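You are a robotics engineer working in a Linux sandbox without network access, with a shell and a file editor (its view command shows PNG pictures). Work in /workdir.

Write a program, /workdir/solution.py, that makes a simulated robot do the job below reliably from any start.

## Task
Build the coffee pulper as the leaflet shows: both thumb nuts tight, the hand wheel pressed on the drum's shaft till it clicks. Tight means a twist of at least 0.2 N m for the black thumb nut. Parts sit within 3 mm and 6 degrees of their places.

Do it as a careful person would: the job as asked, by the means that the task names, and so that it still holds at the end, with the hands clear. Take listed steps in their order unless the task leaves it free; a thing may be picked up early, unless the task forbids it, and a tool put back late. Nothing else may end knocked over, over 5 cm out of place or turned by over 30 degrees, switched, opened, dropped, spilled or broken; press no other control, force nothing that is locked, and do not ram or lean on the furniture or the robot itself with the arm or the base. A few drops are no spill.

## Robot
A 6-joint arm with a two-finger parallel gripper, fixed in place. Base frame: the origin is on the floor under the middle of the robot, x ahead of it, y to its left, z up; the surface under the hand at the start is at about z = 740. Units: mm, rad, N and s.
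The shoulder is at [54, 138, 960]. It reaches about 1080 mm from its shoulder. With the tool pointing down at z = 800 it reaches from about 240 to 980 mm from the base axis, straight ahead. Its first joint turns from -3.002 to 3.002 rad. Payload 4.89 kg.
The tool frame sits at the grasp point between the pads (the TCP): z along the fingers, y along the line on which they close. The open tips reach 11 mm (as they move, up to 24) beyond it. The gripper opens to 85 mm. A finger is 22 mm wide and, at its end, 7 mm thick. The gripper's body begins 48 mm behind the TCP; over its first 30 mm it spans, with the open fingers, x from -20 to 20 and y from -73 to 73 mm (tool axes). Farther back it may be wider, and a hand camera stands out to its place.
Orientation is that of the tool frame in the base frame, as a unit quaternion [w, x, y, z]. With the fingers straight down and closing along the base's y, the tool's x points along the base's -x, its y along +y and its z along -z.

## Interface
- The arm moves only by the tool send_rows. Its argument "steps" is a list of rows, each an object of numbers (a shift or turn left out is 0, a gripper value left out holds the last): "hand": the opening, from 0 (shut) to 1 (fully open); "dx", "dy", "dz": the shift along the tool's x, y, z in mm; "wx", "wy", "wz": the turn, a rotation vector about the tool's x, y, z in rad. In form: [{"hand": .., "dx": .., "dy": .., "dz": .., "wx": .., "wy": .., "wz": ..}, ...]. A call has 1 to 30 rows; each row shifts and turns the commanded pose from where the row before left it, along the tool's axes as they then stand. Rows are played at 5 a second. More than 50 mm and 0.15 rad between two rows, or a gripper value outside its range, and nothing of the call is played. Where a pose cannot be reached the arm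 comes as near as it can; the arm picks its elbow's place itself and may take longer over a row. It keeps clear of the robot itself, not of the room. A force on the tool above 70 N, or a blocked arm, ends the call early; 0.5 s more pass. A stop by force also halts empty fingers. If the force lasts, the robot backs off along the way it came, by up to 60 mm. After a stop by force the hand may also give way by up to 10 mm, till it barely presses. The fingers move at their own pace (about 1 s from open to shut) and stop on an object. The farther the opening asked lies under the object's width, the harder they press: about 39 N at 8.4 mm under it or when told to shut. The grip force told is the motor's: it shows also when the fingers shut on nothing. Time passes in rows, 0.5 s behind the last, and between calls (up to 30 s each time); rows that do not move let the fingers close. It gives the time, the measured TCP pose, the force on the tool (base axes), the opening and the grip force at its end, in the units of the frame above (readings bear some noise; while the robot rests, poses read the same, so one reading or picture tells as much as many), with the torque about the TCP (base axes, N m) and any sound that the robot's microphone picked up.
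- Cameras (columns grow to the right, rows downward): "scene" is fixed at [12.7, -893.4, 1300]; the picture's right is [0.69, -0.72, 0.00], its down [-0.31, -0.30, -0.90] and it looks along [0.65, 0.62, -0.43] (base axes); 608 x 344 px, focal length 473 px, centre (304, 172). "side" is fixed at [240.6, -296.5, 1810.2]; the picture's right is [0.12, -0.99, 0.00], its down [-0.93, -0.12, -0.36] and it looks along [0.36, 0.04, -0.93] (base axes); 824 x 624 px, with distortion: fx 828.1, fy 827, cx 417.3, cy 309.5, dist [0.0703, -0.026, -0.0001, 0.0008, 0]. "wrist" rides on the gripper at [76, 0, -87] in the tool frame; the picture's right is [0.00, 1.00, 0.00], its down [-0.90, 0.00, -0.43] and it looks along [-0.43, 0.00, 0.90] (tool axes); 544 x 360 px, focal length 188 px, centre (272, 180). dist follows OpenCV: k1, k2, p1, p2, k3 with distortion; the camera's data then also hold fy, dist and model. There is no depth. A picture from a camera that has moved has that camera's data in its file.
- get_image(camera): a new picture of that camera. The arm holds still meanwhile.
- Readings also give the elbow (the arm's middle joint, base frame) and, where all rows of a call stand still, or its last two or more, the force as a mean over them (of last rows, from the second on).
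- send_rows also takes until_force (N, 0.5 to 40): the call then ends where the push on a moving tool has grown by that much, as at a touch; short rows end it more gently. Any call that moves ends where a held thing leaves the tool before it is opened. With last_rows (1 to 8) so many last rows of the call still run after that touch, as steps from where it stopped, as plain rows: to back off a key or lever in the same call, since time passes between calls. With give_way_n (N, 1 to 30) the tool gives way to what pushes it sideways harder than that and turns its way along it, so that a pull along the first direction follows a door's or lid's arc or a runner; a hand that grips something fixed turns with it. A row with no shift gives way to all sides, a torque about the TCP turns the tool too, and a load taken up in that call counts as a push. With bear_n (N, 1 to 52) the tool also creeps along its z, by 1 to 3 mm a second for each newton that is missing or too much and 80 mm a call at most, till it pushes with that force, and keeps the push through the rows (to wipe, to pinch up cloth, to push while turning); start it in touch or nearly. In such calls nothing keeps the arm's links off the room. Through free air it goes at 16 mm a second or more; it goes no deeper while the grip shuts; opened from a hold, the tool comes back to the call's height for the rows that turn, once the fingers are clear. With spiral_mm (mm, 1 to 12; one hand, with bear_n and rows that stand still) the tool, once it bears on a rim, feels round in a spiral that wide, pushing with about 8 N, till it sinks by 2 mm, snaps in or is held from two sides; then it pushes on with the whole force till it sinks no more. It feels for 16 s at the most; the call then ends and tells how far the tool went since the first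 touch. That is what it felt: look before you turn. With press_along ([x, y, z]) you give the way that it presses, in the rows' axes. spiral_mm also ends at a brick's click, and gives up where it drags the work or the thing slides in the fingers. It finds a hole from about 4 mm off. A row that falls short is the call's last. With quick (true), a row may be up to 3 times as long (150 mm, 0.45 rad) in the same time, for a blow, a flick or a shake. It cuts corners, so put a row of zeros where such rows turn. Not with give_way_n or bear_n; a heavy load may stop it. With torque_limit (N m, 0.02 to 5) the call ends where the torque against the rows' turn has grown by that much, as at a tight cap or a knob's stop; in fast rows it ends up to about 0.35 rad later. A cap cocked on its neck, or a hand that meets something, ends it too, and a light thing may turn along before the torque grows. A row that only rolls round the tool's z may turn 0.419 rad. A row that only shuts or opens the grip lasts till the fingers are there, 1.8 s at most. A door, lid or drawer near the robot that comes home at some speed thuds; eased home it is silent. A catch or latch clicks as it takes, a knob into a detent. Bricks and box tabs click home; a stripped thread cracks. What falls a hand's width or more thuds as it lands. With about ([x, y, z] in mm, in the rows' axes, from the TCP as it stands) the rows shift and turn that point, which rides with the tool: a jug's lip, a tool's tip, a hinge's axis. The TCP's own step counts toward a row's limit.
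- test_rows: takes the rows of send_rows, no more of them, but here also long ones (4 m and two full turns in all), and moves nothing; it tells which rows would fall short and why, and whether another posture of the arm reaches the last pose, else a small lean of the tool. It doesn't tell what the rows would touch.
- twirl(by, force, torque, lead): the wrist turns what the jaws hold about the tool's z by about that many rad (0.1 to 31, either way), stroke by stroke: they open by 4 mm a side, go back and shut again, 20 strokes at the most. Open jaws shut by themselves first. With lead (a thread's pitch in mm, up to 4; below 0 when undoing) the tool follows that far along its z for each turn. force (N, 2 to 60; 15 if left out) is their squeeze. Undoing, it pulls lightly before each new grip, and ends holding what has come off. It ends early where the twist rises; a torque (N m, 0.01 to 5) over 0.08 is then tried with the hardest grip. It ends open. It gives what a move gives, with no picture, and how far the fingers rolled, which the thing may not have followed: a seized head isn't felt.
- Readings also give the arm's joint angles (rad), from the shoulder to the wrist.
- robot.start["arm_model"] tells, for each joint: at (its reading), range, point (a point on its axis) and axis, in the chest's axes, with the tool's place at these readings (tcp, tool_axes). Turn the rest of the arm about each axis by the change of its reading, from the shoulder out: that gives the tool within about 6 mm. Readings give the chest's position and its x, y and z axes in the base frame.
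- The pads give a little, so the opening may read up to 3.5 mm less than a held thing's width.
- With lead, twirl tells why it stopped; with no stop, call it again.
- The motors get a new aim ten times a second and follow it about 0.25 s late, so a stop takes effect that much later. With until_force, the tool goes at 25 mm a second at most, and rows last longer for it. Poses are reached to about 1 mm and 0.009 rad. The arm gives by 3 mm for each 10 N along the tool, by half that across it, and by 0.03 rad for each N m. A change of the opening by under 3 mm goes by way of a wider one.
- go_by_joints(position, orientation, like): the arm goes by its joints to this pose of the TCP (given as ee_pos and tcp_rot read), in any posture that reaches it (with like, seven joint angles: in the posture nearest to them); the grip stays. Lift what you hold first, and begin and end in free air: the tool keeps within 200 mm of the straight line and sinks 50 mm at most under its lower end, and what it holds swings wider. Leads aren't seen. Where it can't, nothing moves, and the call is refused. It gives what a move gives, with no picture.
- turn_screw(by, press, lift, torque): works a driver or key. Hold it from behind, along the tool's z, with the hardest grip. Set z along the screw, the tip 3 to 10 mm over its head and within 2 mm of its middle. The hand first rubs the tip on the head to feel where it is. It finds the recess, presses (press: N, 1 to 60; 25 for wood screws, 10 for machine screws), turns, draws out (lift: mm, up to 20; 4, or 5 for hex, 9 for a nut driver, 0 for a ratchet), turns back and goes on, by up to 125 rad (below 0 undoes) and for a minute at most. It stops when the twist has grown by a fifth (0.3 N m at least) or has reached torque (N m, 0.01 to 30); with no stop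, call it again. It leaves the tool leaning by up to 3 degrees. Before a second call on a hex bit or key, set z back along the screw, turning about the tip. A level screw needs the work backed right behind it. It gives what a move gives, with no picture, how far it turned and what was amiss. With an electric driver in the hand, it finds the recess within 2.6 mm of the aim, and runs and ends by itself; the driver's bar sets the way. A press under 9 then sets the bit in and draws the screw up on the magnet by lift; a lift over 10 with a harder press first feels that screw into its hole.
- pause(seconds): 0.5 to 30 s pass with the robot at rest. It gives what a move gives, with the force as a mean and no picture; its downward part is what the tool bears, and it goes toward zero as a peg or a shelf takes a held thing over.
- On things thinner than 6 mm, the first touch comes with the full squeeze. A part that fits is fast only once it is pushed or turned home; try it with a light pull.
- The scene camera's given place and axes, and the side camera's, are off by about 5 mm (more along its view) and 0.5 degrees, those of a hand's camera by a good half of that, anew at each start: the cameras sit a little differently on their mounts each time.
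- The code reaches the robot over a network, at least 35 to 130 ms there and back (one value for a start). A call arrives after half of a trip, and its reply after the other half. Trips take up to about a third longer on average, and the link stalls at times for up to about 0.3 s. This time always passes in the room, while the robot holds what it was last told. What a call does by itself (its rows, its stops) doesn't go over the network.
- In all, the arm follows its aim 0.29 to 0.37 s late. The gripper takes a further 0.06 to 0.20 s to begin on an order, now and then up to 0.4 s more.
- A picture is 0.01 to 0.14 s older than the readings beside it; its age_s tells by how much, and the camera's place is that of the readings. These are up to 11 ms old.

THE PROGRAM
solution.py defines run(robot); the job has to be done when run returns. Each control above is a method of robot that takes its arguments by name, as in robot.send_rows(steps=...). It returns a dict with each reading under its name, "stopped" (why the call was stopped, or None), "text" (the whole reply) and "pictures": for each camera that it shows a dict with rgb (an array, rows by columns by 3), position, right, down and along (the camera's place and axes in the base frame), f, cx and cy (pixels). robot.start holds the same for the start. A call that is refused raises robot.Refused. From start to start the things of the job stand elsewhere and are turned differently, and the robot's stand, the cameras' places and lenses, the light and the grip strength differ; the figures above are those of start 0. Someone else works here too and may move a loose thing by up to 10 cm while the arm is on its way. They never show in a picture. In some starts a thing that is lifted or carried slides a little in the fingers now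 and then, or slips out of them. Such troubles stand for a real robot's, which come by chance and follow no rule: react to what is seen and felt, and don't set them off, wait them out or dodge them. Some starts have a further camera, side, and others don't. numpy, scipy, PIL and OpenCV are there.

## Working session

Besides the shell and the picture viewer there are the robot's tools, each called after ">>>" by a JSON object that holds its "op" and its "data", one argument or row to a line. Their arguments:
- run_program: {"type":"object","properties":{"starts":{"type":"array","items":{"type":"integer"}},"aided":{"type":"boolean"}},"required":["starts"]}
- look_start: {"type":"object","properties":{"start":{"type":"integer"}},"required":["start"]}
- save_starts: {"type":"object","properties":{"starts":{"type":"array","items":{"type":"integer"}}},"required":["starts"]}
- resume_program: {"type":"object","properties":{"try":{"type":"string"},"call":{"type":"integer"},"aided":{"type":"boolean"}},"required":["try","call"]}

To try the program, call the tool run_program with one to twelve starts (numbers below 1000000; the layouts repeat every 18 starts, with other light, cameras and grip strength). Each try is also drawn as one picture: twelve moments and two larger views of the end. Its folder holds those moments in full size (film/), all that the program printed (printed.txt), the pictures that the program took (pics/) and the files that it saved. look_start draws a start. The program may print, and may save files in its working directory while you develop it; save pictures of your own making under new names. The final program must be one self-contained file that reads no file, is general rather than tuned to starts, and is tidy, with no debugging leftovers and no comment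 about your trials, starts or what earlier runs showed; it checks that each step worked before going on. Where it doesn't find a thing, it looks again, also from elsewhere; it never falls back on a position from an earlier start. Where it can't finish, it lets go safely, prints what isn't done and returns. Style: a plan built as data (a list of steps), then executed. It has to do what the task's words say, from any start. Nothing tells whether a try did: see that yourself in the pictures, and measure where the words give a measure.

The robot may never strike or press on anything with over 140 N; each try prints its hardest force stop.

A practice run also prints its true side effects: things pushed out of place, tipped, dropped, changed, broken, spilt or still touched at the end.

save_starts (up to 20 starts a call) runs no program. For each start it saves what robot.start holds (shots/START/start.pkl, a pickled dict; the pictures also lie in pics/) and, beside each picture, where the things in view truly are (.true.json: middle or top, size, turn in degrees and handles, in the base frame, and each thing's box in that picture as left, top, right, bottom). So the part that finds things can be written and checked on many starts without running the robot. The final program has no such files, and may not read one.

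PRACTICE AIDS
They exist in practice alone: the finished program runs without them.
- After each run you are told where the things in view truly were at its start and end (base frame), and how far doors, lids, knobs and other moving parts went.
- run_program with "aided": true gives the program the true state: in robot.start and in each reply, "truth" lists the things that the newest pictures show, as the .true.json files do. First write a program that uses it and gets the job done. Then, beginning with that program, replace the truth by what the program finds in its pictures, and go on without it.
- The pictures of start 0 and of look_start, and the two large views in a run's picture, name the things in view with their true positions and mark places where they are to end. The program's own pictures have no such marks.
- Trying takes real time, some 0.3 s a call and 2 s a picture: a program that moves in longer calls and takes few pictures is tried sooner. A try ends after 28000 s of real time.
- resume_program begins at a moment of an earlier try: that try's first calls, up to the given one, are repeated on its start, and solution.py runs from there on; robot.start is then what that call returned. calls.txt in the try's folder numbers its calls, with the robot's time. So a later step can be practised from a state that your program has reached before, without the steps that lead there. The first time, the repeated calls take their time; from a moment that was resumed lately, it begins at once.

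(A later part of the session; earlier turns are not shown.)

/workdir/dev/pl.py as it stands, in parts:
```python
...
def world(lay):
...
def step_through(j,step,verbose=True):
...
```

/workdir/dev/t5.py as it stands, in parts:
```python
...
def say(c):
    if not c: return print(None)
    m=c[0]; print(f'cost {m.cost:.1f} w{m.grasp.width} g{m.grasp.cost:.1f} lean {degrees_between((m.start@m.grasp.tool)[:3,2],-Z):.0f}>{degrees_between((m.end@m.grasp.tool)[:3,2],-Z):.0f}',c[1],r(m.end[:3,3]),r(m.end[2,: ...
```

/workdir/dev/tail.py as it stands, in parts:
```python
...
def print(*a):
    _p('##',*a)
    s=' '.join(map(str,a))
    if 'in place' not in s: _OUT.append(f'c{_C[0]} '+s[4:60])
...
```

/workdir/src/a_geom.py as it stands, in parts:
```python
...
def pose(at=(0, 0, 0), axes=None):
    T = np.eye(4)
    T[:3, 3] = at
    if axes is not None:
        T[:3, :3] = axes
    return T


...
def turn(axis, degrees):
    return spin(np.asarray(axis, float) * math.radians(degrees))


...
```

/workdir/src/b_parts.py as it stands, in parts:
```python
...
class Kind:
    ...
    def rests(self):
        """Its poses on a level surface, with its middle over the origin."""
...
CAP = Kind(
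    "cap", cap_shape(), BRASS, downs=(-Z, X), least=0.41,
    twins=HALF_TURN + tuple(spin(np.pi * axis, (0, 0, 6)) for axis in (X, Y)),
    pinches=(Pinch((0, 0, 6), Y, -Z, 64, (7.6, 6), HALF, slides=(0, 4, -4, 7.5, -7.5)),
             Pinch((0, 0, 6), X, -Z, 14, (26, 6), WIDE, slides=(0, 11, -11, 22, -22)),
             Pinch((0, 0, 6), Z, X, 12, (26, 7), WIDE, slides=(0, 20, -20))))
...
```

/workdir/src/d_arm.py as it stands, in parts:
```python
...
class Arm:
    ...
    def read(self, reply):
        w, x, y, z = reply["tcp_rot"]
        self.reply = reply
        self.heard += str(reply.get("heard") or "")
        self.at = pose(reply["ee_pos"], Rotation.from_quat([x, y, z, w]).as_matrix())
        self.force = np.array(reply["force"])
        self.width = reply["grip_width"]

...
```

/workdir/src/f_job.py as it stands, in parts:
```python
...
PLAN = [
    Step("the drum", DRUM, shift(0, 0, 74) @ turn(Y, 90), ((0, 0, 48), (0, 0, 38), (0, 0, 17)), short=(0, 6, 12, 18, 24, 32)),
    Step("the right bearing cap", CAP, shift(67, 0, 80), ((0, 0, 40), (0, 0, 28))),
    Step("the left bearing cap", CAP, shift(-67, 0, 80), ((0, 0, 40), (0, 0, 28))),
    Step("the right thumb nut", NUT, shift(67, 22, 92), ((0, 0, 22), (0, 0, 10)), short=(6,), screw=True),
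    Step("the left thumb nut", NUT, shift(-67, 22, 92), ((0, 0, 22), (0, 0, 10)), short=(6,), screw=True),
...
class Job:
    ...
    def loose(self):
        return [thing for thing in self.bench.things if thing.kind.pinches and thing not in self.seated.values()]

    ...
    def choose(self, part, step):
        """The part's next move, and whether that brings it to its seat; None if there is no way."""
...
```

View /workdir/runs/024_start231/film.png

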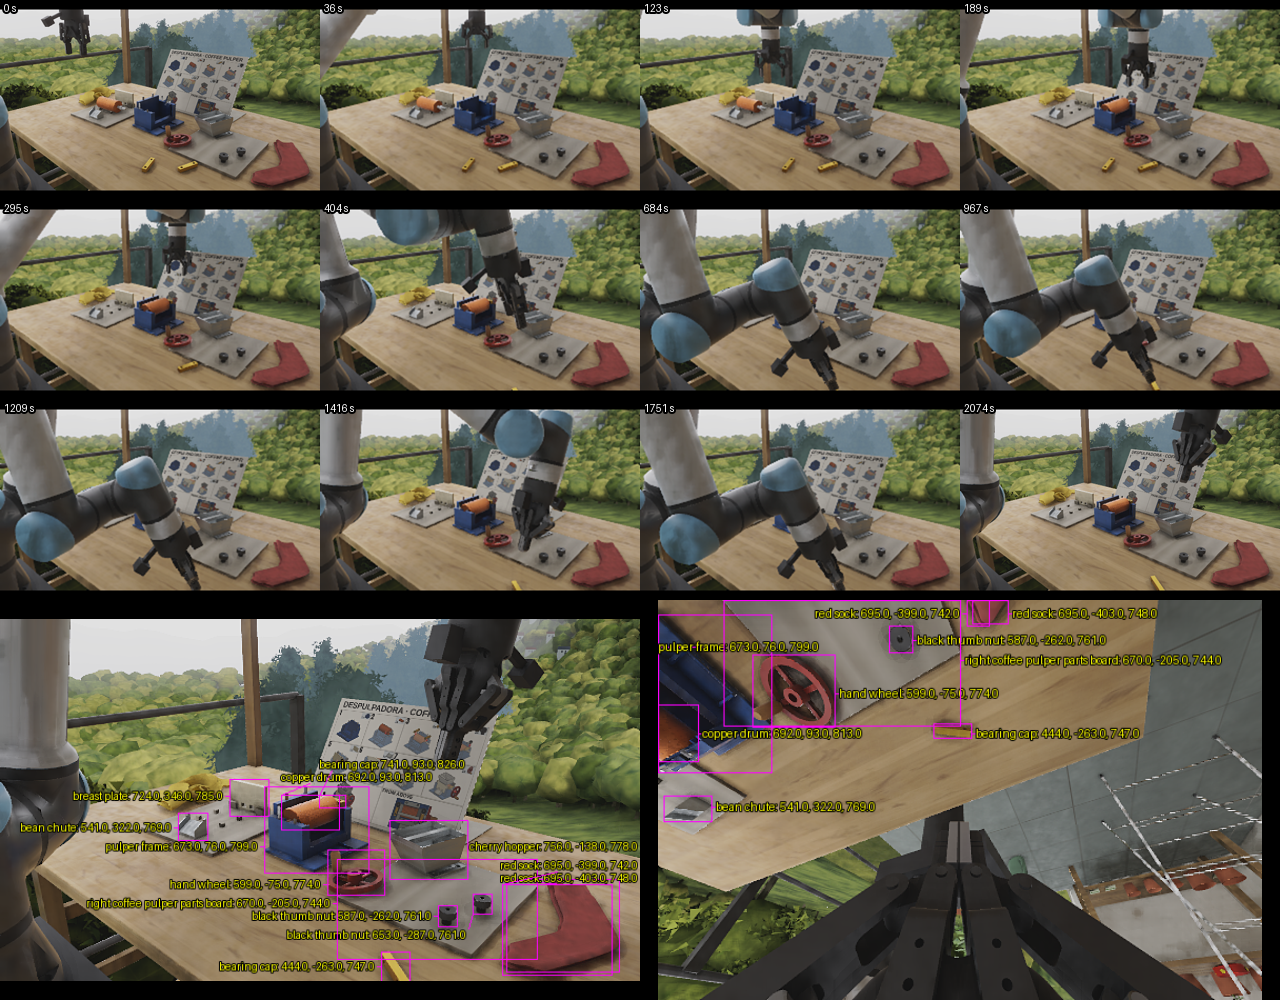

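```bash
cd /workdir; cat src/b_parts.py
```

```text
# ---------------------------------------------------------------- the gripper and the kit

PAD_HALF = 11.0
PAD_LENGTH = 37.0


def tip_reach(width):
    """How far the finger tips reach beyond the TCP at an opening."""
    return math.sqrt(57 ** 2 - (width / 2 - 6) ** 2) - 32.8


@lru_cache(maxsize=None)
def gripper(width):
    """The gripper and its camera in the tool frame, at an opening in whole mm."""
    h, t = width / 2, tip_reach(width)
    elbow = (63 + width / 8, -64 - width / 3.4)
    sections = [(PAD_HALF, [(h, t), (h + 7.5, t), (h + 7.5, t - PAD_LENGTH), (h, t - PAD_LENGTH)]),
                (7.5, [(h + 7, t - 6), (h + 13, t - 8), (h + 14, t - 45), (h + 7, t - 45)]),
                (14, [(h + 1, t - 44), (h + 14, t - 38), (h + 31, t - 48), (h + 31, t - 60), (h + 1, t - 58)]),
                (19.5, [(h + 1, t - 47), (h + 13, t - 47), (19, -88), (7, -88)]),
                (17, [(h + 20, t - 52), (h + 31, t - 50), elbow, (elbow[0] - 4, elbow[1] - 12), (30, -97), (25, -85)])]
    fingers = [prism((-x, x), [(side * y, z) for y, z in section]) for x, section in sections for side in (1, -1)]
    body = [box((-20, 20), (-30, 30), (-82, -48)), post(0, 0, (-190, -78), 39),
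            box((-62, -30), (-22, 22), (-114, -68)), box((30, 99), (-17, 17), (-118, -83))]
    return Shape(fingers + body, step=5.0)


@dataclass
class Pinch:
    """A place where the pads can hold a part: a patch (half sizes across and along the approach) on either side.

    The fingers may lean (degrees), slide aside (mm), and bite more or less deep (mm).
    """
    centre: tuple
    closing: np.ndarray
    approach: np.ndarray
    width: float
    patch: tuple
    leans: range
    cost: float = 0.0
    slides: tuple = (0,)
    bites: tuple = (6, 9, 12, 16, 22)


@dataclass(eq=False)
class Kind:
    """What is known of a kind of thing.

    tint: middles and spreads of its log(red / green), log(blue / green) and log brightness, against the table's wood.
    downs: the directions that can point down when it rests, the usual one first.
    twins: the turns that leave it the same; a round thing has its axis along z.
    likes: the turns that leave it looking nearly the same.
    berth: how much further the arm keeps off it.
    least: the score that close pictures have to reach; the plainer the shape, the more.
    """
    name: str
    shape: Shape
    tint: tuple
    downs: tuple = (-Z,)
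    twins: tuple = (np.eye(4),)
    round: bool = False
    pinches: tuple = ()
    likes: tuple = ()
    berth: float = 0.0
    least: float = 0.32

    @cached_property
    def rests(self):
        """Its poses on a level surface, with its middle over the origin."""
        rests = []
        for down in self.downs:
            R = turn(unit(np.cross(down, -Z)) if abs(down[2]) < 1 else X, degrees_between(down, -Z))
            rests.append(shift(*-apply(R, self.shape.middle)[:2], -apply(R, self.shape.corners)[:, 2].min()) @ R)
        return rests


def frame_shape():
    pieces = [box((-84, 84), (-88, 52), (0, 9)), box((-60, 60), (34, 48), (9, 104)), box((-60, 60), (-48, -30), (9, 32)),
              box((-28.5, 28.5), (-88, -84.3), (9, 16))]
    for s in (1, -1):
        wall = (60 * s, 74 * s)
        pieces += [box(wall, (-48, -6.7), (9, 80)), box(wall, (6.7, 48), (9, 80)), box(wall, (-6.7, 6.7), (9, 68)),
                   post(67 * s, 22, (80, 104), 3), post(67 * s, -22, (80, 89), 2.6), post(28 * s, 41, (104, 118), 3.8),
                   box((53 * s, 60 * s), (-48, -45), (32, 80)), box((53 * s, 60 * s), (-34, -30), (32, 80)),
                   box((28.5 * s, 32.5 * s), (-88, -48), (9, 16))]
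    return Shape(pieces, step=4.1)


def drum_shape():
    lengths = (((-58, 58), 28), ((-70, -58), 6), ((58, 76), 6), ((76, 86), 9.5), ((86, 106), 6))
    return Shape([post(0, 0, zs, radius) for zs, radius in lengths], step=4.1)


def cap_shape():
    return Shape([box((-7, 7), (-32, 32), (0, 12))], rings=[((0, y, z), Z, 3.4) for y in (-22, 22) for z in (0, 12)], step=2.1)


def nut_shape():
    return Shape([post(0, 0, (0, 12), 7), post(0, 0, (12, 24), 13)], rings=[((0, 0, z), Z, 3.2) for z in (0, 24)], step=2.1)


def plate_shape():
    bands = [box((-59, 59), (-5, 5), zs) for zs in ((0, 6), (20, 72))]
    return Shape(bands + [box(xs, (-5, 5), (6, 20)) for xs in ((-59, -21), (-7, 7), (21, 59))])


def chute_shape():
    slabs = [((-25, 25), 6.6, 26), ((25, 28), 20.6, 40), ((-28, -25), 20.6, 40)]
    return Shape([prism(xs, [(-17, 0), (17, 0), (-17, low), (17, high)]) for xs, low, high in slabs], step=2.6)


def hopper_shape():
    def corner(right, back, z, inset):
        return ((56 if z else 40) - inset) * (1 if right else -1), 30 - inset if back else (-60 if z else -39) + inset, z

    ring = [(0, 0), (1, 0), (1, 1), (0, 1)]
    walls = [Piece([corner(*c, z, inset) for c in (ring[k], ring[k - 1]) for z in zs for inset in (0, 2)])
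             for k in range(4) for zs in ((0, 46), (46, 58))]
    bar, flanges = box((-55, 55), (-21, -9), (46, 58)), [box((-40, 40), ys, (0, 4.7)) for ys in ((29, 49), (-40.5, -38))]
    return Shape([*walls, bar, *flanges], rings=[((x, 41, 4.7), Z, 4.3) for x in (-28, 28)], step=4.1)


def wheel_shape():
    angles = np.linspace(0, 2 * np.pi, 17)
    rim = [Piece([(r * np.cos(a), r * np.sin(a), z) for r in (40.9, 49.9) for a in angles[k:k + 2] for z in (0.05, 9.95)])
           for k in range(16)]
    hub, handle = post(0, 0, (0, 20), 13), post(43, 0, (10, 53), 9)
    spokes = [box((-41, 41), (-4, 4), (2, 7)), box((-4, 4), (-41, 41), (2, 7))]
    rings = [((0, 0, z), Z, r) for z in (0, 10) for r in (40, 50)] + [((0, 0, z), Z, 6.3) for z in (0, 20)]
    return Shape([hub, handle, *spokes], rim, rings, step=4.1)


def rolls(step):
    return tuple(turn(Z, degrees) for degrees in range(0, 360, step))


NARROW, WIDE, HALF, AROUND = range(-30, 31, 15), range(-60, 61, 15), range(-90, 91, 15), range(-180, 180, 15)
HALF_TURN = rolls(180)

WOOD = (0, 0, 0), (0.06, 0.08, 0.6)
GREY = (-0.11, 0.19, 0.1), (0.07, 0.08, 0.6)
STEEL = (-0.14, 0.25, 0), (0.07, 0.09, 0.8)
BLACK = (-0.11, 0.24, -0.9), (0.08, 0.1, 0.3)
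BLUE = (-0.38, 0.65, -0.5), (0.22, 0.2, 1)
COPPER = (0.27, -0.16, -0.1), (0.11, 0.12, 0.6)
BRASS = (0.1, -0.52, -0.4), (0.12, 0.2, 0.7)
RED = (0.55, 0.14, -0.4), (0.2, 0.13, 0.7)

BOARD = Kind("board", Shape([box((-120, 120), (-130, 130), (0, 9))], step=8.1), GREY, twins=HALF_TURN,
             likes=tuple(shift(x, y) @ turn(Z, 90) for x in (-10, 10) for y in (-10, 10)))
LEAFLET = Kind("leaflet", Shape([prism((-210, 210), [(0, 2), (114, 265), (116, 264), (2, 1)])],
                                [prism((-209, 209), [(2, 0), (114, 260), (190, 0)])], step=10.1), GREY, berth=4)
FRAME = Kind("frame", frame_shape(), BLUE)
DRUM = Kind(
    "drum", drum_shape(), COPPER, downs=(Y,), twins=rolls(5), round=True, likes=(turn(Y, 180),),
    pinches=(Pinch((0, 0, 0), X, Y, 56, (50, 0), HALF, slides=(0, 32, -32)),))
CAP = Kind(
    "cap", cap_shape(), BRASS, downs=(-Z, X), least=0.41,
    twins=HALF_TURN + tuple(spin(np.pi * axis, (0, 0, 6)) for axis in (X, Y)),
    pinches=(Pinch((0, 0, 6), Y, -Z, 64, (7.6, 6), HALF, slides=(0, 4, -4, 7.5, -7.5)),
             Pinch((0, 0, 6), X, -Z, 14, (26, 6), WIDE, slides=(0, 11, -11, 22, -22)),
             Pinch((0, 0, 6), Z, X, 12, (26, 7), WIDE, slides=(0, 20, -20))))
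NUT = Kind(
    "nut", nut_shape(), BLACK, downs=(-Z, Z, Y), twins=rolls(15), round=True, likes=(spin(np.pi * Y, (0, 0, 12)),),
    pinches=(Pinch((0, 0, 18), X, -Z, 26, (0, 6), AROUND), Pinch((0, 0, 6), X, Z, 14, (0, 6), WIDE, 0.5)))
PLATE = Kind(
    "plate", plate_shape(), GREY, downs=(-Z, Y, X, Z), likes=(spin(np.pi * Y, (0, 0, 36)),), least=0.47,
    pinches=(Pinch((0, 0, 36), Y, -Z, 10, (59, 36), AROUND, slides=(0, 20, -20)),
             *(Pinch((0, 0, 36), Z, face, 72, (59, 5), WIDE, slides=(0, 12, -12, 24, -24, 36, -36), bites=(5.5, 8, 12))
               for face in (Y, -Y))))
CHUTE = Kind(
    "chute", chute_shape(), STEEL, downs=(-Z, Y, X, -X, unit((0, -19.4, 34))), likes=HALF_TURN[1:],
    pinches=(Pinch((0, 0, 14), X, -Z, 56, (16, 14), AROUND, slides=(0, 5, -5)),
             Pinch((0, 0, 11), Y, X, 34, (11, 28), AROUND, 1)))
HOPPER = Kind(
    "hopper", hopper_shape(), STEEL, likes=(spin(np.pi * Z, (0, -15, 0)),),
    downs=(-Z, Z, unit((46, 0, -16)), unit((-46, 0, -16)), unit((0, -46, -19.5)), unit((0, 53.3, 19))),
    pinches=(Pinch((0, -15, 52), Y, -Z, 12, (45, 6), WIDE), Pinch((0, 29, 29), Y, -Z, 2, (38, 29), AROUND, 2),
             Pinch((0, 40, 2.4), Z, -Y, 4.7, (38, 9), WIDE, 2)))
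WHEEL = Kind(
    "wheel", wheel_shape(), RED, downs=(-Z, unit((-43, 0, 101))), likes=rolls(90)[1:],
    pinches=(*(Pinch((0, 0, 14), S[:3, 1], -Z, 26, (0, 6), NARROW if k % 2 else WIDE) for k, S in enumerate(rolls(45)[:4])),
             *(Pinch((43, 0, 34), S[:3, 1], -Z, 18, (0, 12), range(-65, 66, 10)) for S in rolls(45)[:4]),
             *(Pinch(apply(S, (44.4, 0, 5)), S[:3, 0], Z, 11, (0, 5), NARROW, 2, bites=(9, 12)) for S in rolls(45)[1::2]),
             *(Pinch(apply(S, (45, 0, 5)), Z, -S[:3, 0], 10, (10, 5), NARROW) for S in rolls(30)[2:-1])))
```

```bash
cd /workdir; awk '{printf "%s:%s:%s ", $1,$2,substr($4,1,4)} NR%12==0{print ""}' runs/024_start231/calls.txt | sed -n 15,45p; ls runs/024_start231/pics/*.png | sed 's/.*\///; s/_wrist.png//' | tr '\n' ' '; cat runs/024_start231/pics/221_wrist.json
```

```text
169:299.3:send 170:300.6:send 171:301.8:send 172:301.8:get_ 173:304.4:send 174:305.7:send 175:306.6:send 176:306.7:get_ 177:308.8:send 178:310.1:send 179:311.1:send 180:311.1:get_ 
181:322.4:send 182:323.7:send 183:324.9:send 184:324.9:get_ 185:327.4:send 186:328.6:send 187:329.7:send 188:330.9:send 189:332.6:send 190:334.3:send 191:334.4:get_ 192:336.8:send 
193:339.9:send 194:341.3:send 195:342.2:send 196:342.2:get_ 197:345.6:send 198:347.0:send 199:349.5:send 200:352.5:send 201:353.8:send 202:354.7:send 203:354.8:get_ 204:357.3:send 
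205:358.7:send 206:359.6:send 207:359.6:get_ 208:361.8:send 209:363.1:send 210:364.1:send 211:364.1:get_ 212:369.7:send 213:371.1:send 214:372.0:send 215:372.0:get_ 216:374.6:send 
217:375.7:send 218:376.8:send 219:378.6:send 220:380.8:send 221:380.8:get_ 222:383.3:send 223:385.3:send 224:387.4:send 225:393.2:send 226:393.3:get_ 227:396.3:send 228:396.3:get_ 
229:399.5:send 230:399.5:get_ 231:402.7:send 232:404.0:send 233:404.9:send 234:405.0:get_ 235:408.2:send 236:408.2:get_ 237:411.4:send 238:412.7:send 239:413.6:send 240:413.7:get_ 
241:420.5:send 242:423.7:send 243:423.7:get_ 244:440.2:send 245:441.6:send 246:442.5:send 247:442.5:get_ 248:445.3:send 249:446.6:send 250:447.8:send 251:447.8:get_ 252:450.6:send 
253:451.9:send 254:453.1:send 255:453.1:get_ 256:455.9:send 257:457.2:send 258:458.3:send 259:458.4:get_ 260:461.1:send 261:462.4:send 262:463.4:send 263:463.4:get_ 264:466.4:send 
265:467.7:send 266:468.8:send 267:468.9:get_ 268:471.6:send 269:473.0:send 270:473.9:send 271:473.9:get_ 272:476.7:send 273:476.8:get_ 274:479.5:send 275:480.8:send 276:481.8:send 
277:481.8:get_ 278:495.8:send 279:495.8:get_ 280:498.8:send 281:500.1:send 282:501.0:send 283:501.1:get_ 284:504.2:send 285:504.3:get_ 286:507.4:send 287:508.7:send 288:509.7:send 
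289:509.7:get_ 290:512.9:send 291:512.9:get_ 292:516.1:send 293:516.1:get_ 294:522.9:send 295:526.0:send 296:526.1:get_ 297:557.0:send 298:558.1:send 299:561.9:send 300:563.0:send 
301:564.1:send 302:567.3:send 303:570.0:send 304:576.9:send 305:579.0:send 306:579.1:get_ 307:582.0:send 308:582.1:get_ 309:585.2:send 310:586.5:send 311:587.5:send 312:587.5:get_ 
313:590.7:send 314:590.7:get_ 315:593.9:send 316:593.9:get_ 317:597.1:send 318:597.1:get_ 319:603.9:send 320:607.0:send 321:607.1:get_ 322:616.5:send 323:617.9:send 324:618.9:send 
325:618.9:get_ 326:621.9:send 327:623.2:send 328:624.2:send 329:624.2:get_ 330:627.4:send 331:627.4:get_ 332:630.5:send 333:630.6:get_ 334:633.8:send 335:633.8:get_ 336:637.0:send 
337:637.0:get_ 338:643.9:send 339:647.0:send 340:647.0:get_ 341:683.8:send 342:684.7:send 343:688.4:send 344:689.6:send 345:690.7:send 346:691.8:send 347:693.0:send 348:694.1:send 
349:695.3:send 350:696.4:send 351:699.5:send 352:702.3:send 353:709.3:send 354:711.2:send 355:712.5:send 356:713.5:send 357:713.5:get_ 358:716.5:send 359:716.5:get_ 360:719.7:send 
361:721.1:send 362:722.0:send 363:722.0:get_ 364:725.2:send 365:725.3:get_ 366:728.4:send 367:728.5:get_ 368:731.7:send 369:731.7:get_ 370:738.6:send 371:741.7:send 372:741.7:get_ 
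373:756.9:send 374:756.9:get_ 375:759.9:send 376:759.9:get_ 377:763.1:send 378:763.1:get_ 379:766.3:send 380:766.4:get_ 381:769.5:send 382:769.5:get_ 383:772.7:send 384:774.0:send 
385:775.0:send 386:775.0:get_ 387:781.9:send 388:785.0:send 389:785.0:get_ 390:821.8:send 391:825.5:send 392:826.6:send 393:827.8:send 394:828.9:send 395:830.0:send 396:831.2:send 
397:834.4:send 398:837.1:send 399:844.0:send 400:846.2:send 401:846.2:get_ 402:849.2:send 403:849.2:get_ 404:852.4:send 405:852.5:get_ 406:855.7:send 407:855.7:get_ 408:858.9:send 
409:858.9:get_ 410:862.1:send 411:863.4:send 412:864.4:send 413:864.5:get_ 414:871.4:send 415:874.8:send 416:874.8:get_ 417:887.6:send 418:888.9:send 419:889.8:send 420:889.9:get_ 
421:892.8:send 422:892.9:get_ 423:896.1:send 424:897.4:send 425:898.4:send 426:898.4:get_ 427:901.6:send 428:901.6:get_ 429:904.8:send 430:904.8:get_ 431:908.0:send 432:908.0:get_ 
433:914.9:send 434:918.0:send 435:918.1:get_ 436:954.8:send 437:955.7:send 438:959.7:send 439:960.8:send 440:964.0:send 441:966.7:send 442:973.6:send 443:975.5:send 444:975.6:get_ 
445:978.6:send 446:978.6:get_ 447:981.8:send 448:981.8:get_ 449:985.0:send 450:985.0:get_ 451:988.2:send 452:988.2:get_ 453:991.4:send 454:991.5:get_ 455:998.3:send 456:1001.4:send 
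457:1001.5:get_ 458:1017.1:send 459:1018.5:send 460:1019.4:send 461:1019.4:get_ 462:1022.4:send 463:1022.6:get_ 464:1025.8:send 465:1025.8:get_ 466:1029.0:send 467:1029.0:get_ 468:1032.2:send 
469:1033.5:send 470:1034.4:send 471:1034.5:get_ 472:1037.6:send 473:1037.7:get_ 474:1044.5:send 475:1047.7:send 476:1047.7:get_ 477:1084.4:send 478:1088.2:send 479:1089.4:send 480:1092.5:send 
481:1095.3:send 482:1102.2:send 483:1104.1:send 484:1104.2:get_ 485:1107.1:send 486:1108.5:send 487:1109.4:send 488:1109.4:get_ 489:1112.6:send 490:1112.7:get_ 491:1115.8:send 492:1115.8:get_ 
493:1119.0:send 494:1119.1:get_ 495:1122.2:send 496:1122.3:get_ 497:1129.1:send 498:1132.3:send 499:1132.3:get_ 500:1145.9:send 501:1146.0:get_ 502:1148.9:send 503:1149.0:get_ 504:1152.1:send 
505:1152.2:get_ 506:1155.3:send 507:1155.4:get_ 508:1158.5:send 509:1158.6:get_ 510:1161.7:send 511:1161.8:get_ 512:1168.6:send 513:1171.8:send 514:1171.8:get_ 515:1208.5:send 516:1209.5:send 
517:1210.8:send 518:1211.7:send 519:1215.5:send 520:1216.6:send 521:1217.7:send 522:1218.9:send 523:1222.0:send 524:1224.7:send 525:1231.7:send 526:1233.6:send 527:1234.9:send 528:1235.8:send 
529:1235.9:get_ 530:1238.9:send 531:1238.9:get_ 532:1242.1:send 533:1242.1:get_ 534:1245.3:send 535:1245.3:get_ 536:1248.5:send 537:1248.6:get_ 538:1251.7:send 539:1251.8:get_ 540:1258.6:send 
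000_scene.png 000_side.png 000 002 007 012 017 022 026 031 036 041 044 047 052 054 059 064 069 072 074 076 079 090 094 096 116 118 122 127 131 136 140 147 151 155 171 187 191 196 200 204 209 213 221 226 234 238 243 247 253 259 261 263 268 270 274 277 282 286 290 294 298 303 307 309 313 316 320 322 326 328 330 334 345 347 352 354 356 358 361 366 370 372 374 376 378 381 399 401 406 408 410 412 415 417 420 422 424 426 430 433 446 448 450 452 454 458 462 466 468 472 474 476 478 482 492 494 496 498 500 502 505 510 512 514 516 520 522 525 534 538 540 542 544 546 549 552 554 556 558 560 562 565 581 583 585 587 589 591 594 599 603 605 607 609 611 614 627 631 633 637 639 641 644 649 651 655 657 659 661 664 682 686 688 692 696 698 701 703 705 707 709 712 714 717 731 733 736 738 740 742 745 749 751 753 755 759 761 764 778 780 782 784 786 788 791 793 795 797 799 801 803 806 822 824 826 828 830 832 835 837 839 841 843 845 847 850 868 870 872 874 876 878 881 {"position": [422.9, -170.3, 856.1], "right": [0.3127, 0.9499, -0.0014], "down": [0.8578, -0.2818, 0.4299], "along": [0.4079, -0.1356, -0.9029], "f": 187.7, "cx": 272.0, "cy": 180.0, "age_s": 0.079}
```

```bash
cd /workdir; cat src/d_arm.py; cat dev/t5.py; cat dev/tail.py
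```

```text
# ---------------------------------------------------------------- the arm

DOWN = pose(axes=np.diag([-1.0, 1.0, -1.0]))
FULL_OPEN = 85.0
JOINT_MARGIN = 0.17
FELL_SHORT = "the arm fell short"


class Kinematics:
    """The arm with its elbow up: three parallel joints between a base joint and two wrist joints."""

    def __init__(self, start):
        model = start["arm_model"]
        p, axis = np.array(model["point"]), np.array(model["axis"])
        self.base = pose(start["chest position"], np.array(start["chest axes"]).T) @ pose(p[0])
        self.upper = np.linalg.norm(np.cross(p[3] - p[1], axis[1]))
        self.fore = np.linalg.norm(np.cross(p[4] - p[3], axis[1]))
        self.aside = (p[5] - p[0]) @ axis[1]
        self.ahead = (p[5] - p[6]) @ axis[5]
        self.hand = (model["tcp"] - p[5]) @ axis[6]
        self.low, self.high = np.delete(model["range"], 2, axis=0).T
        self.low[4], self.high[4] = 0.15, math.pi - 0.15

    def joints(self, T, margin=0.0):
        """The joint angles for a tool pose, or for an array of them; NaN where it is out of reach."""
        T = inv(self.base) @ T @ shift(z=-self.hand) @ DOWN
        x, y, z = np.moveaxis(T[..., :3, 3], -1, 0)
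        far = np.where(np.hypot(x, y) > self.aside + 120, np.hypot(x, y), np.nan)
        q1 = np.arctan2(y, x) - np.arcsin(self.aside / far)
        c, s = np.cos(q1)[..., None], np.sin(q1)[..., None]
        ahead, side = c * T[..., 0, :] + s * T[..., 1, :], c * T[..., 1, :] - s * T[..., 0, :]
        pitch = np.arctan2(ahead[..., 2], T[..., 2, 2])
        out, up = np.sqrt(far ** 2 - self.aside ** 2) - self.ahead * np.cos(pitch), z + self.ahead * np.sin(pitch)
        q3 = np.arccos(np.clip((out ** 2 + up ** 2 - self.upper ** 2 - self.fore ** 2) / (2 * self.upper * self.fore), -1, 1))
        q2 = np.arctan2(out, up) - np.arctan2(self.fore * np.sin(q3), self.upper + self.fore * np.cos(q3))
        q5, q6 = np.arccos(np.clip(-side[..., 2], -1, 1)), -np.arctan2(side[..., 0], side[..., 1])
        q = np.stack([q1, q2, q3, q2 + q3 - pitch, q5, q6], -1)
        return np.where(((q > self.low + margin) & (q < self.high - margin)).all(-1, keepdims=True), q, np.nan)

    def reaches(self, T, margin=JOINT_MARGIN):
        return not np.isnan(self.joints(T, margin)).any()

    def chain(self, q):
        """The tool pose for joint angles, and the points: elbow, forearm's end, first and second wrist joint."""
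        plane = self.base @ spin(q[0] * Z)
        elbow = self.upper * np.array([math.sin(q[1]), 0, math.cos(q[1])])
        end = elbow + self.fore * np.array([math.sin(q[1] + q[2]), 0, math.cos(q[1] + q[2])])
        first = plane @ pose(end + self.aside * Y) @ spin((q[1] + q[2] - q[3]) * Y)
        second = first @ shift(x=self.ahead) @ spin((math.pi / 2 - q[4]) * X) @ spin(-q[5] * Z)
        points = np.vstack([apply(plane, [elbow, end]), first[:3, 3], second[:3, 3]])
        return second @ DOWN @ shift(z=self.hand), points

    def sweep(self, A, B):
        """The poses after A on the way to B when all joints move evenly, one for each row."""
        qa, qb = self.joints(A), self.joints(B)
        count = 1
        while True:
            path = [A] + [self.chain(qa + s * (qb - qa))[0] for s in np.arange(1, count) / count] + [B]
            over = max(np.max(np.divide(gap(a, b), (40, 7.5))) for a, b in zip(path, path[1:]))
            if over <= 1 and np.abs(qb - qa).max() < 0.2 * count:
                return path[1:]
            count = max(count + 1, math.ceil(count * over))


def blend(A, B, count):
    """Poses on the straight way from A to B, without A."""
    w = rotvec(inv(A) @ B)
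    return [pose(A[:3, 3] + s * (B - A)[:3, 3], (A @ spin(s * w))[:3, :3]) for s in np.linspace(0, 1, count + 1)[1:]]


def straight(A, B, step):
    """The rows from A to B, none longer than a step."""
    far, angle = gap(A, B)
    return blend(A, B, max(math.ceil(far / step - 1e-6), math.ceil(angle / 7.5 - 1e-6), 0))


class Arm:
    """Moves the tool, and keeps the commanded pose (aim) beside the measured one (at)."""

    def __init__(self, robot):
        self.robot = robot
        self.kin = Kinematics(robot.start)
        self.opening = FULL_OPEN
        self.heard = ""
        self.read(robot.start)
        self.aim = self.at

    def read(self, reply):
        w, x, y, z = reply["tcp_rot"]
        self.reply = reply
        self.heard += str(reply.get("heard") or "")
        self.at = pose(reply["ee_pos"], Rotation.from_quat([x, y, z, w]).as_matrix())
        self.force = np.array(reply["force"])
        self.width = reply["grip_width"]

    def play(self, path, **options):
        """Plays poses as the rows of one call. Returns why the arm stopped, or None."""
        rows = []
        for T in path:
            step = inv(self.aim) @ T
            values = [*step[:3, 3], *rotvec(step), self.opening / FULL_OPEN]
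            rows.append(dict(zip(("dx", "dy", "dz", "wx", "wy", "wz", "hand"), map(float, values))))
            self.aim = T
        self.read(self.robot.send_rows(steps=rows, **options))
        return self.reply["stopped"]

    def astray(self):
        far, angle = gap(self.at, self.aim)
        return far > 20 or angle > 2.5

    def follow(self, path, **options):
        """Plays any number of poses. Returns why the arm stopped, or None; after a stop it aims at where it is."""
        for first in range(0, len(path), 30):
            stop = self.play(path[first:first + 30], **options)
            if not stop and not options and self.astray():
                stop = self.play([self.aim] * 3) or (FELL_SHORT if self.astray() else None)
            if stop or "bear_n" in options:
                self.aim = self.at
            if stop:
                return stop
        return None

    def line(self, stops, step, **options):
        """Moves straight from stop to stop, by rows of a length."""
        return self.follow([T for A, B in zip([self.aim, *stops], stops) for T in straight(A, B, step)], **options)

    def twirl(self, **options):
        self.read(self.robot.twirl(**options))
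        self.aim, self.opening = self.at, self.width
        return self.reply["stopped"]

    def grip(self, opening):
        self.opening = float(np.clip(opening, 0, FULL_OPEN))
        return self.follow([self.aim] * 2)

    def settle(self, T, point=(0, 0, 0)):
        """Corrects the aim till a point of the tool really is where the pose T has it."""
        for count in range(7):
            miss = apply(T, point) - apply(self.at, point)
            if np.linalg.norm(miss * (1, 1, 0.7)) < 0.35 + 0.07 * count:
                break
            self.follow([pose(0.7 * miss) @ self.aim] * 2)
exec(open('/workdir/dev/v.py').read())
class R: pass
def job(run,n,start):
    rb=R(); rb.start=pickle.load(open(f'/workdir/shots/{start%18}/start.pkl','rb')); j=Job(rb)
    d=rec(run,n); j.vision,p,j.bench.things,g=setup(d); j.frame=[t for t in j.bench.things if t.kind is FRAME][0]; j.bench.cruise_floor=TABLE_Z+50
    j.bare=d.get('bare'); j.arm.aim=j.arm.at=d['at']
    for st in PLAN:
        for t in j.bench.things:
            if t.kind is st.kind and j.distance_to_seat(t,st)<1: j.seated[st]=t
    return j
def say(c):
    if not c: return print(None)
    m=c[0]; print(f'cost {m.cost:.1f} w{m.grasp.width} g{m.grasp.cost:.1f} lean {degrees_between((m.start@m.grasp.tool)[:3,2],-Z):.0f}>{degrees_between((m.end@m.grasp.tool)[:3,2],-Z):.0f}',c[1],r(m.end[:3,3]),r(m.end[2,:3]))


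# ---- dev only
import pickle as _pk, time as _tm, functools as _ft, traceback as _tb, builtins as _bi
_N=[0]; _T0=_tm.time(); _LOG=open('log.txt','w',buffering=1); _OUT=[]
def _p(*a): _bi.print(*a,file=_LOG)
def print(*a):
    _p('##',*a)
    s=' '.join(map(str,a))
    if 'in place' not in s: _OUT.append(f'c{_C[0]} '+s[4:60])
def _r(x,n=1): return str((np.round(np.asarray(x,float),n)+0.0).tolist()).replace(' ','').replace('.0,',',').replace('.0]',']')
def _wrap(cls,name,before=None,after=None):
    f=getattr(cls,name)
    @_ft.wraps(f)
    def g(self,*a,**k):
        s=before(self,*a,**k) if before else None
        r=f(self,*a,**k)
        if after: after(self,s,r,*a,**k)
        return r
    setattr(cls,name,g)
def _d(A,B): M=inv(B)@A; return f'{_r(M[:3,3])}{_r(np.degrees(rotvec(M)))}'
def _t(j): return f"[{j.arm.reply['t']:.0f}|c{_C[0]}|p{_N[0]}]"
_C=[0]; _LAST={}
class _Rob:
    def __init__(s,r): s._r=r; s.start=r.start; s.Refused=r.Refused
    def __getattr__(s,n):
        def f(**k):
            r=getattr(s._r,n)(**k); _C[0]+=1; _LAST[n]=r
            if n!='get_image' and (r.get('heard') or n=='twirl' and r['stopped'] or 'spiral_mm' in k or (r['stopped'] and 'as was asked' not in r['stopped'])): _p('   !',n,f'c{_C[0]}',r['t'],(r['stopped'] or '').replace('; the commanded pose is now the measured one','')[:150],r.get('heard') or '',r.get('fingers rolled') or '',_r(r['force'],0),r['grip_width'])
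            return r
        return f
def _true(j,k,at):
    ts=[t for t in _LAST.get('get_image',{}).get('truth') or [] if t['name'].split()[-1]==k.name]
    if not ts: return ''
    t=min(ts,key=lambda t:np.linalg.norm(t['centre']-at)); return f"TRUE{_r(t['centre']-at,0)}t{t['tilt']}"
def _after_look(j,s,r,*a):
    im=_LAST['get_image']; _N[0]+=1
    _pk.dump(dict(pic=im['pictures']['wrist'],truth=im.get('truth'),at=j.arm.at,width=j.arm.width,mount=j.vision.mount,wood=j.vision.wood,call=_C[0],things=[(t.kind.name,t.pose) for t in j.bench.things],bare=j.bare,grasp=s and (s.kind.name,s.tool,s.width)),open(f'p{_N[0]:03d}.pkl','wb'))
    if s and s is not j.grasp: _p(f'    p{_N[0]} SLID',_d(inv(j.grasp.tool)@s.tool,np.eye(4)),_true(j,s.kind,j.grasp.part_at(j.arm.at).middle),'was',_true(j,s.kind,s.part_at(j.arm.at).middle))
_wrap(Job,'look',lambda j,*a:j.grasp,_after_look)
def _stock(j,s,r,p): _p(_t(j),'stock',' '.join(f'{t.kind.name[:2]}{_r(t.middle,0)}{t.score:.2f}' for t in j.bench.things if t not in j.seated.values() and not any(u.kind is t.kind and np.linalg.norm(u.middle-t.middle)<8 and u.score for u in s)),'bare',len(j.bare))
_wrap(Job,'take_stock',lambda j,p:list(j.bench.things),_stock)
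_wrap(Job,'inspect',lambda j,p:p.pose,lambda j,s,r,p:_p(_t(j),'inspect',p.kind.name,_r(p.middle,0),f'{p.score:.2f} moved {np.linalg.norm(p.middle-apply(s,p.kind.shape.middle)):.0f} rest {np.argmax([p.pose[2,:3]@q[2,:3] for q in p.kind.rests])} tilt {min(degrees_between(p.pose[2,:3],q[2,:3]) for q in p.kind.rests):.0f}'+' TUMBLED'*bool(p.awkward),_true(j,p.kind,p.middle)))
_wrap(Vision,'locate_tumbled',None,lambda v,s,r,k,pics,*a:_p(f'    p{_N[0]} tumbled? {k.kind.name} {r.score:.2f} n{r.points} pics {len(pics)}',_r(r.middle,0),_true(None,k.kind,r.middle)))
_wrap(Job,'choose',None,lambda j,s,r,p,st:_p('    choose',r and f'cost {r[0].cost:.1f} w{r[0].grasp.width} g{r[0].grasp.cost:.1f} lean {degrees_between((r[0].start@r[0].grasp.tool)[:3,2],-Z):.0f}>{degrees_between((r[0].end@r[0].grasp.tool)[:3,2],-Z):.0f} '+('' if r[1] else 'VIA '+_r(r[0].end[:3,3],0))))
_FITS=[]
_wrap(Vision,"fit",None,lambda v,s,r,*a,**k:_LAST.__setitem__("nudged",r) if len(a)>3 and a[3] is NUDGED else 0)
_wrap(Vision,'judge',None,lambda v,s,r,*a,**k:(_FITS.append(r),_FITS.__delitem__(slice(0,-10))))
_wrap(Job,'pick',None,lambda j,s,r,p,m:_p(f'    picked c{_C[0]} w',j.arm.width,f'seen {_LAST["nudged"].score:.2f} n{_LAST["nudged"].points}'))
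def _cf(j,s,r,p):
    if gap(s,j.frame.pose)[0]>0.8 or gap(s,j.frame.pose)[1]>0.4: _p(f'    p{_N[0]} frame',_d(j.frame.pose,s),_true(j,FRAME,j.frame.middle))
_wrap(Job,'check_frame',lambda j,p:j.frame.pose,_cf)
def _off(j,T): return _r((j.grasp.part_at(j.arm.at).middle-apply(T,j.grasp.kind.shape.middle))@j.frame.pose[:3,:3])
_wrap(Job,'push_home',lambda j,T,*a:_true(j,j.grasp.kind,j.grasp.part_at(j.arm.at).middle),lambda j,s,r,T,*a:_p(_t(j),' push',s,'->',_off(j,T),'F',_r(j.arm.force@j.frame.pose[:3,:3],0),r))
def _sits(j,s,r,p,st,pics):
    S=j.frame.pose@st.seat
    _p(_t(j),' sits',r,f'{_FITS[-2].score:.2f}/{_FITS[-1].score:.2f} n{_FITS[-1].points}',_r(misfit(p.kind,_FITS[-1].pose,S)),_true(j,p.kind,apply(S,p.kind.shape.middle)))
_wrap(Job,'sits',None,_sits)
_run=run
def run(robot):
    try: _run(_Rob(robot))
    except Exception: _p(_tb.format_exc()); _OUT.append(_tb.format_exc()[-500:])
    _bi.print('\n'.join(_OUT[-8:]),f'{_tm.time()-_T0:.0f}s')
```

```bash
cd /workdir; cat dev/v.py | head -60; cat > /tmp/c1.py <<'E'
exec(open('/workdir/dev/pl.py').read())
j=world(15)
for s in PLAN[:2]: print(step_through(j,s))
step=PLAN[2]
cap=[t for t in j.loose() if t.kind is CAP][0]
for xy in ((444,-263),(470,-150),(520,-100),(500,0)):
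  for yaw in (0,30,60,90,120,150):
    cap.pose=pose((*xy,740))@turn(Z,yaw)@CAP.rests[1]
    t0=time.time(); c=j.choose(cap,step); print(xy,yaw,f'{time.time()-t0:.1f}s',end=' '); say(c)
E
OMP_NUM_THREADS=1 timeout 400 python /tmp/c1.py
```

```text
exec(open('/workdir/dev/load.py').read())
def rec(run,n): return pickle.load(open(glob.glob(f'/workdir/runs/{run}/p{n:03d}.pkl')[0],'rb'))
def setup(d):
    v=Vision(); v.mount=d['mount']; v.wood=d['wood']
    things=[Thing(KINDS[k],T) for k,T in d['things']]
    g=d['grasp'] and Grasp(KINDS[d['grasp'][0]],d['grasp'][1],d['grasp'][2])
    return v,Picture(d['pic'],d['at'],d['width'],d['mount']),things,g
def r(x,n=1): return np.round(np.asarray(x,float),n).tolist()
def dd(A,B): M=inv(B)@A; return f'{r(M[:3,3])}{r(np.degrees(rotvec(M)))}'
def show(run,ns,overlay=True,cols=2,scale=1.5,out='/workdir/o.png',crop=None):
    ims=[]
    for n in ns:
        d=rec(run,n); v,p,things,g=setup(d)
        th=[t for t in things if t.kind not in (BOARD,LEAFLET)]+([g.part_at(d['at'])] if g else [])
        im=draw(v,p,th if overlay else [],scale=scale)
        if crop: im=im[int(crop[1]*scale):int(crop[3]*scale),int(crop[0]*scale):int(crop[2]*scale)].copy()
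        cv2.putText(im,str(n),(5,18),0,0.6,(255,255,0),2); ims.append(im)
    while len(ims)%cols: ims.append(ims[0]*0)
    cv2.imwrite(out,np.vstack([np.hstack(ims[i:i+cols]) for i in range(0,len(ims),cols)])[...,::-1])
if __name__=='__main__' and len(sys.argv)>2 and sys.argv[0].endswith('v.py'):
    show(sys.argv[1],[int(a) for a in sys.argv[2].split(',')],overlay=len(sys.argv)<4 or sys.argv[3]=='1')
2.0
2.8
(444, -263) 0 7.4s None
(444, -263) 30 7.2s None
(444, -263) 60 6.8s None
(444, -263) 90 7.1s None
(444, -263) 120 6.2s None
(444, -263) 150 6.4s None
(470, -150) 0 6.4s None
(470, -150) 30 6.8s None
(470, -150) 60 6.8s None
(470, -150) 90 7.3s None
(470, -150) 120 7.6s None
(470, -150) 150 6.4s None
(520, -100) 0 6.7s None
(520, -100) 30 7.1s None
(520, -100) 60 8.1s None
(520, -100) 90 7.4s None
(520, -100) 120 6.7s None
(520, -100) 150 6.5s None
(500, 0) 0 6.7s None
(500, 0) 30 6.7s None
(500, 0) 60 6.7s None
(500, 0) 90 7.1s None
(500, 0) 120 8.1s None
(500, 0) 150 7.1s None
```

```bash
cd /workdir; python - <<'E'
from PIL import Image
ns=[213,221,226,234,238,243,247,253,316,320,322,326,328,330,334,345,347,352,354,356]
ims=[Image.open(f'runs/024_start231/pics/{n:03d}_wrist.png').resize((408,270)) for n in ns]
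W=Image.new('RGB',(408*4,270*5))
for i,im in enumerate(ims): W.paste(im,(408*(i%4),270*(i//4)))
W.save('o.png')
E
```

```text
(no output)
```

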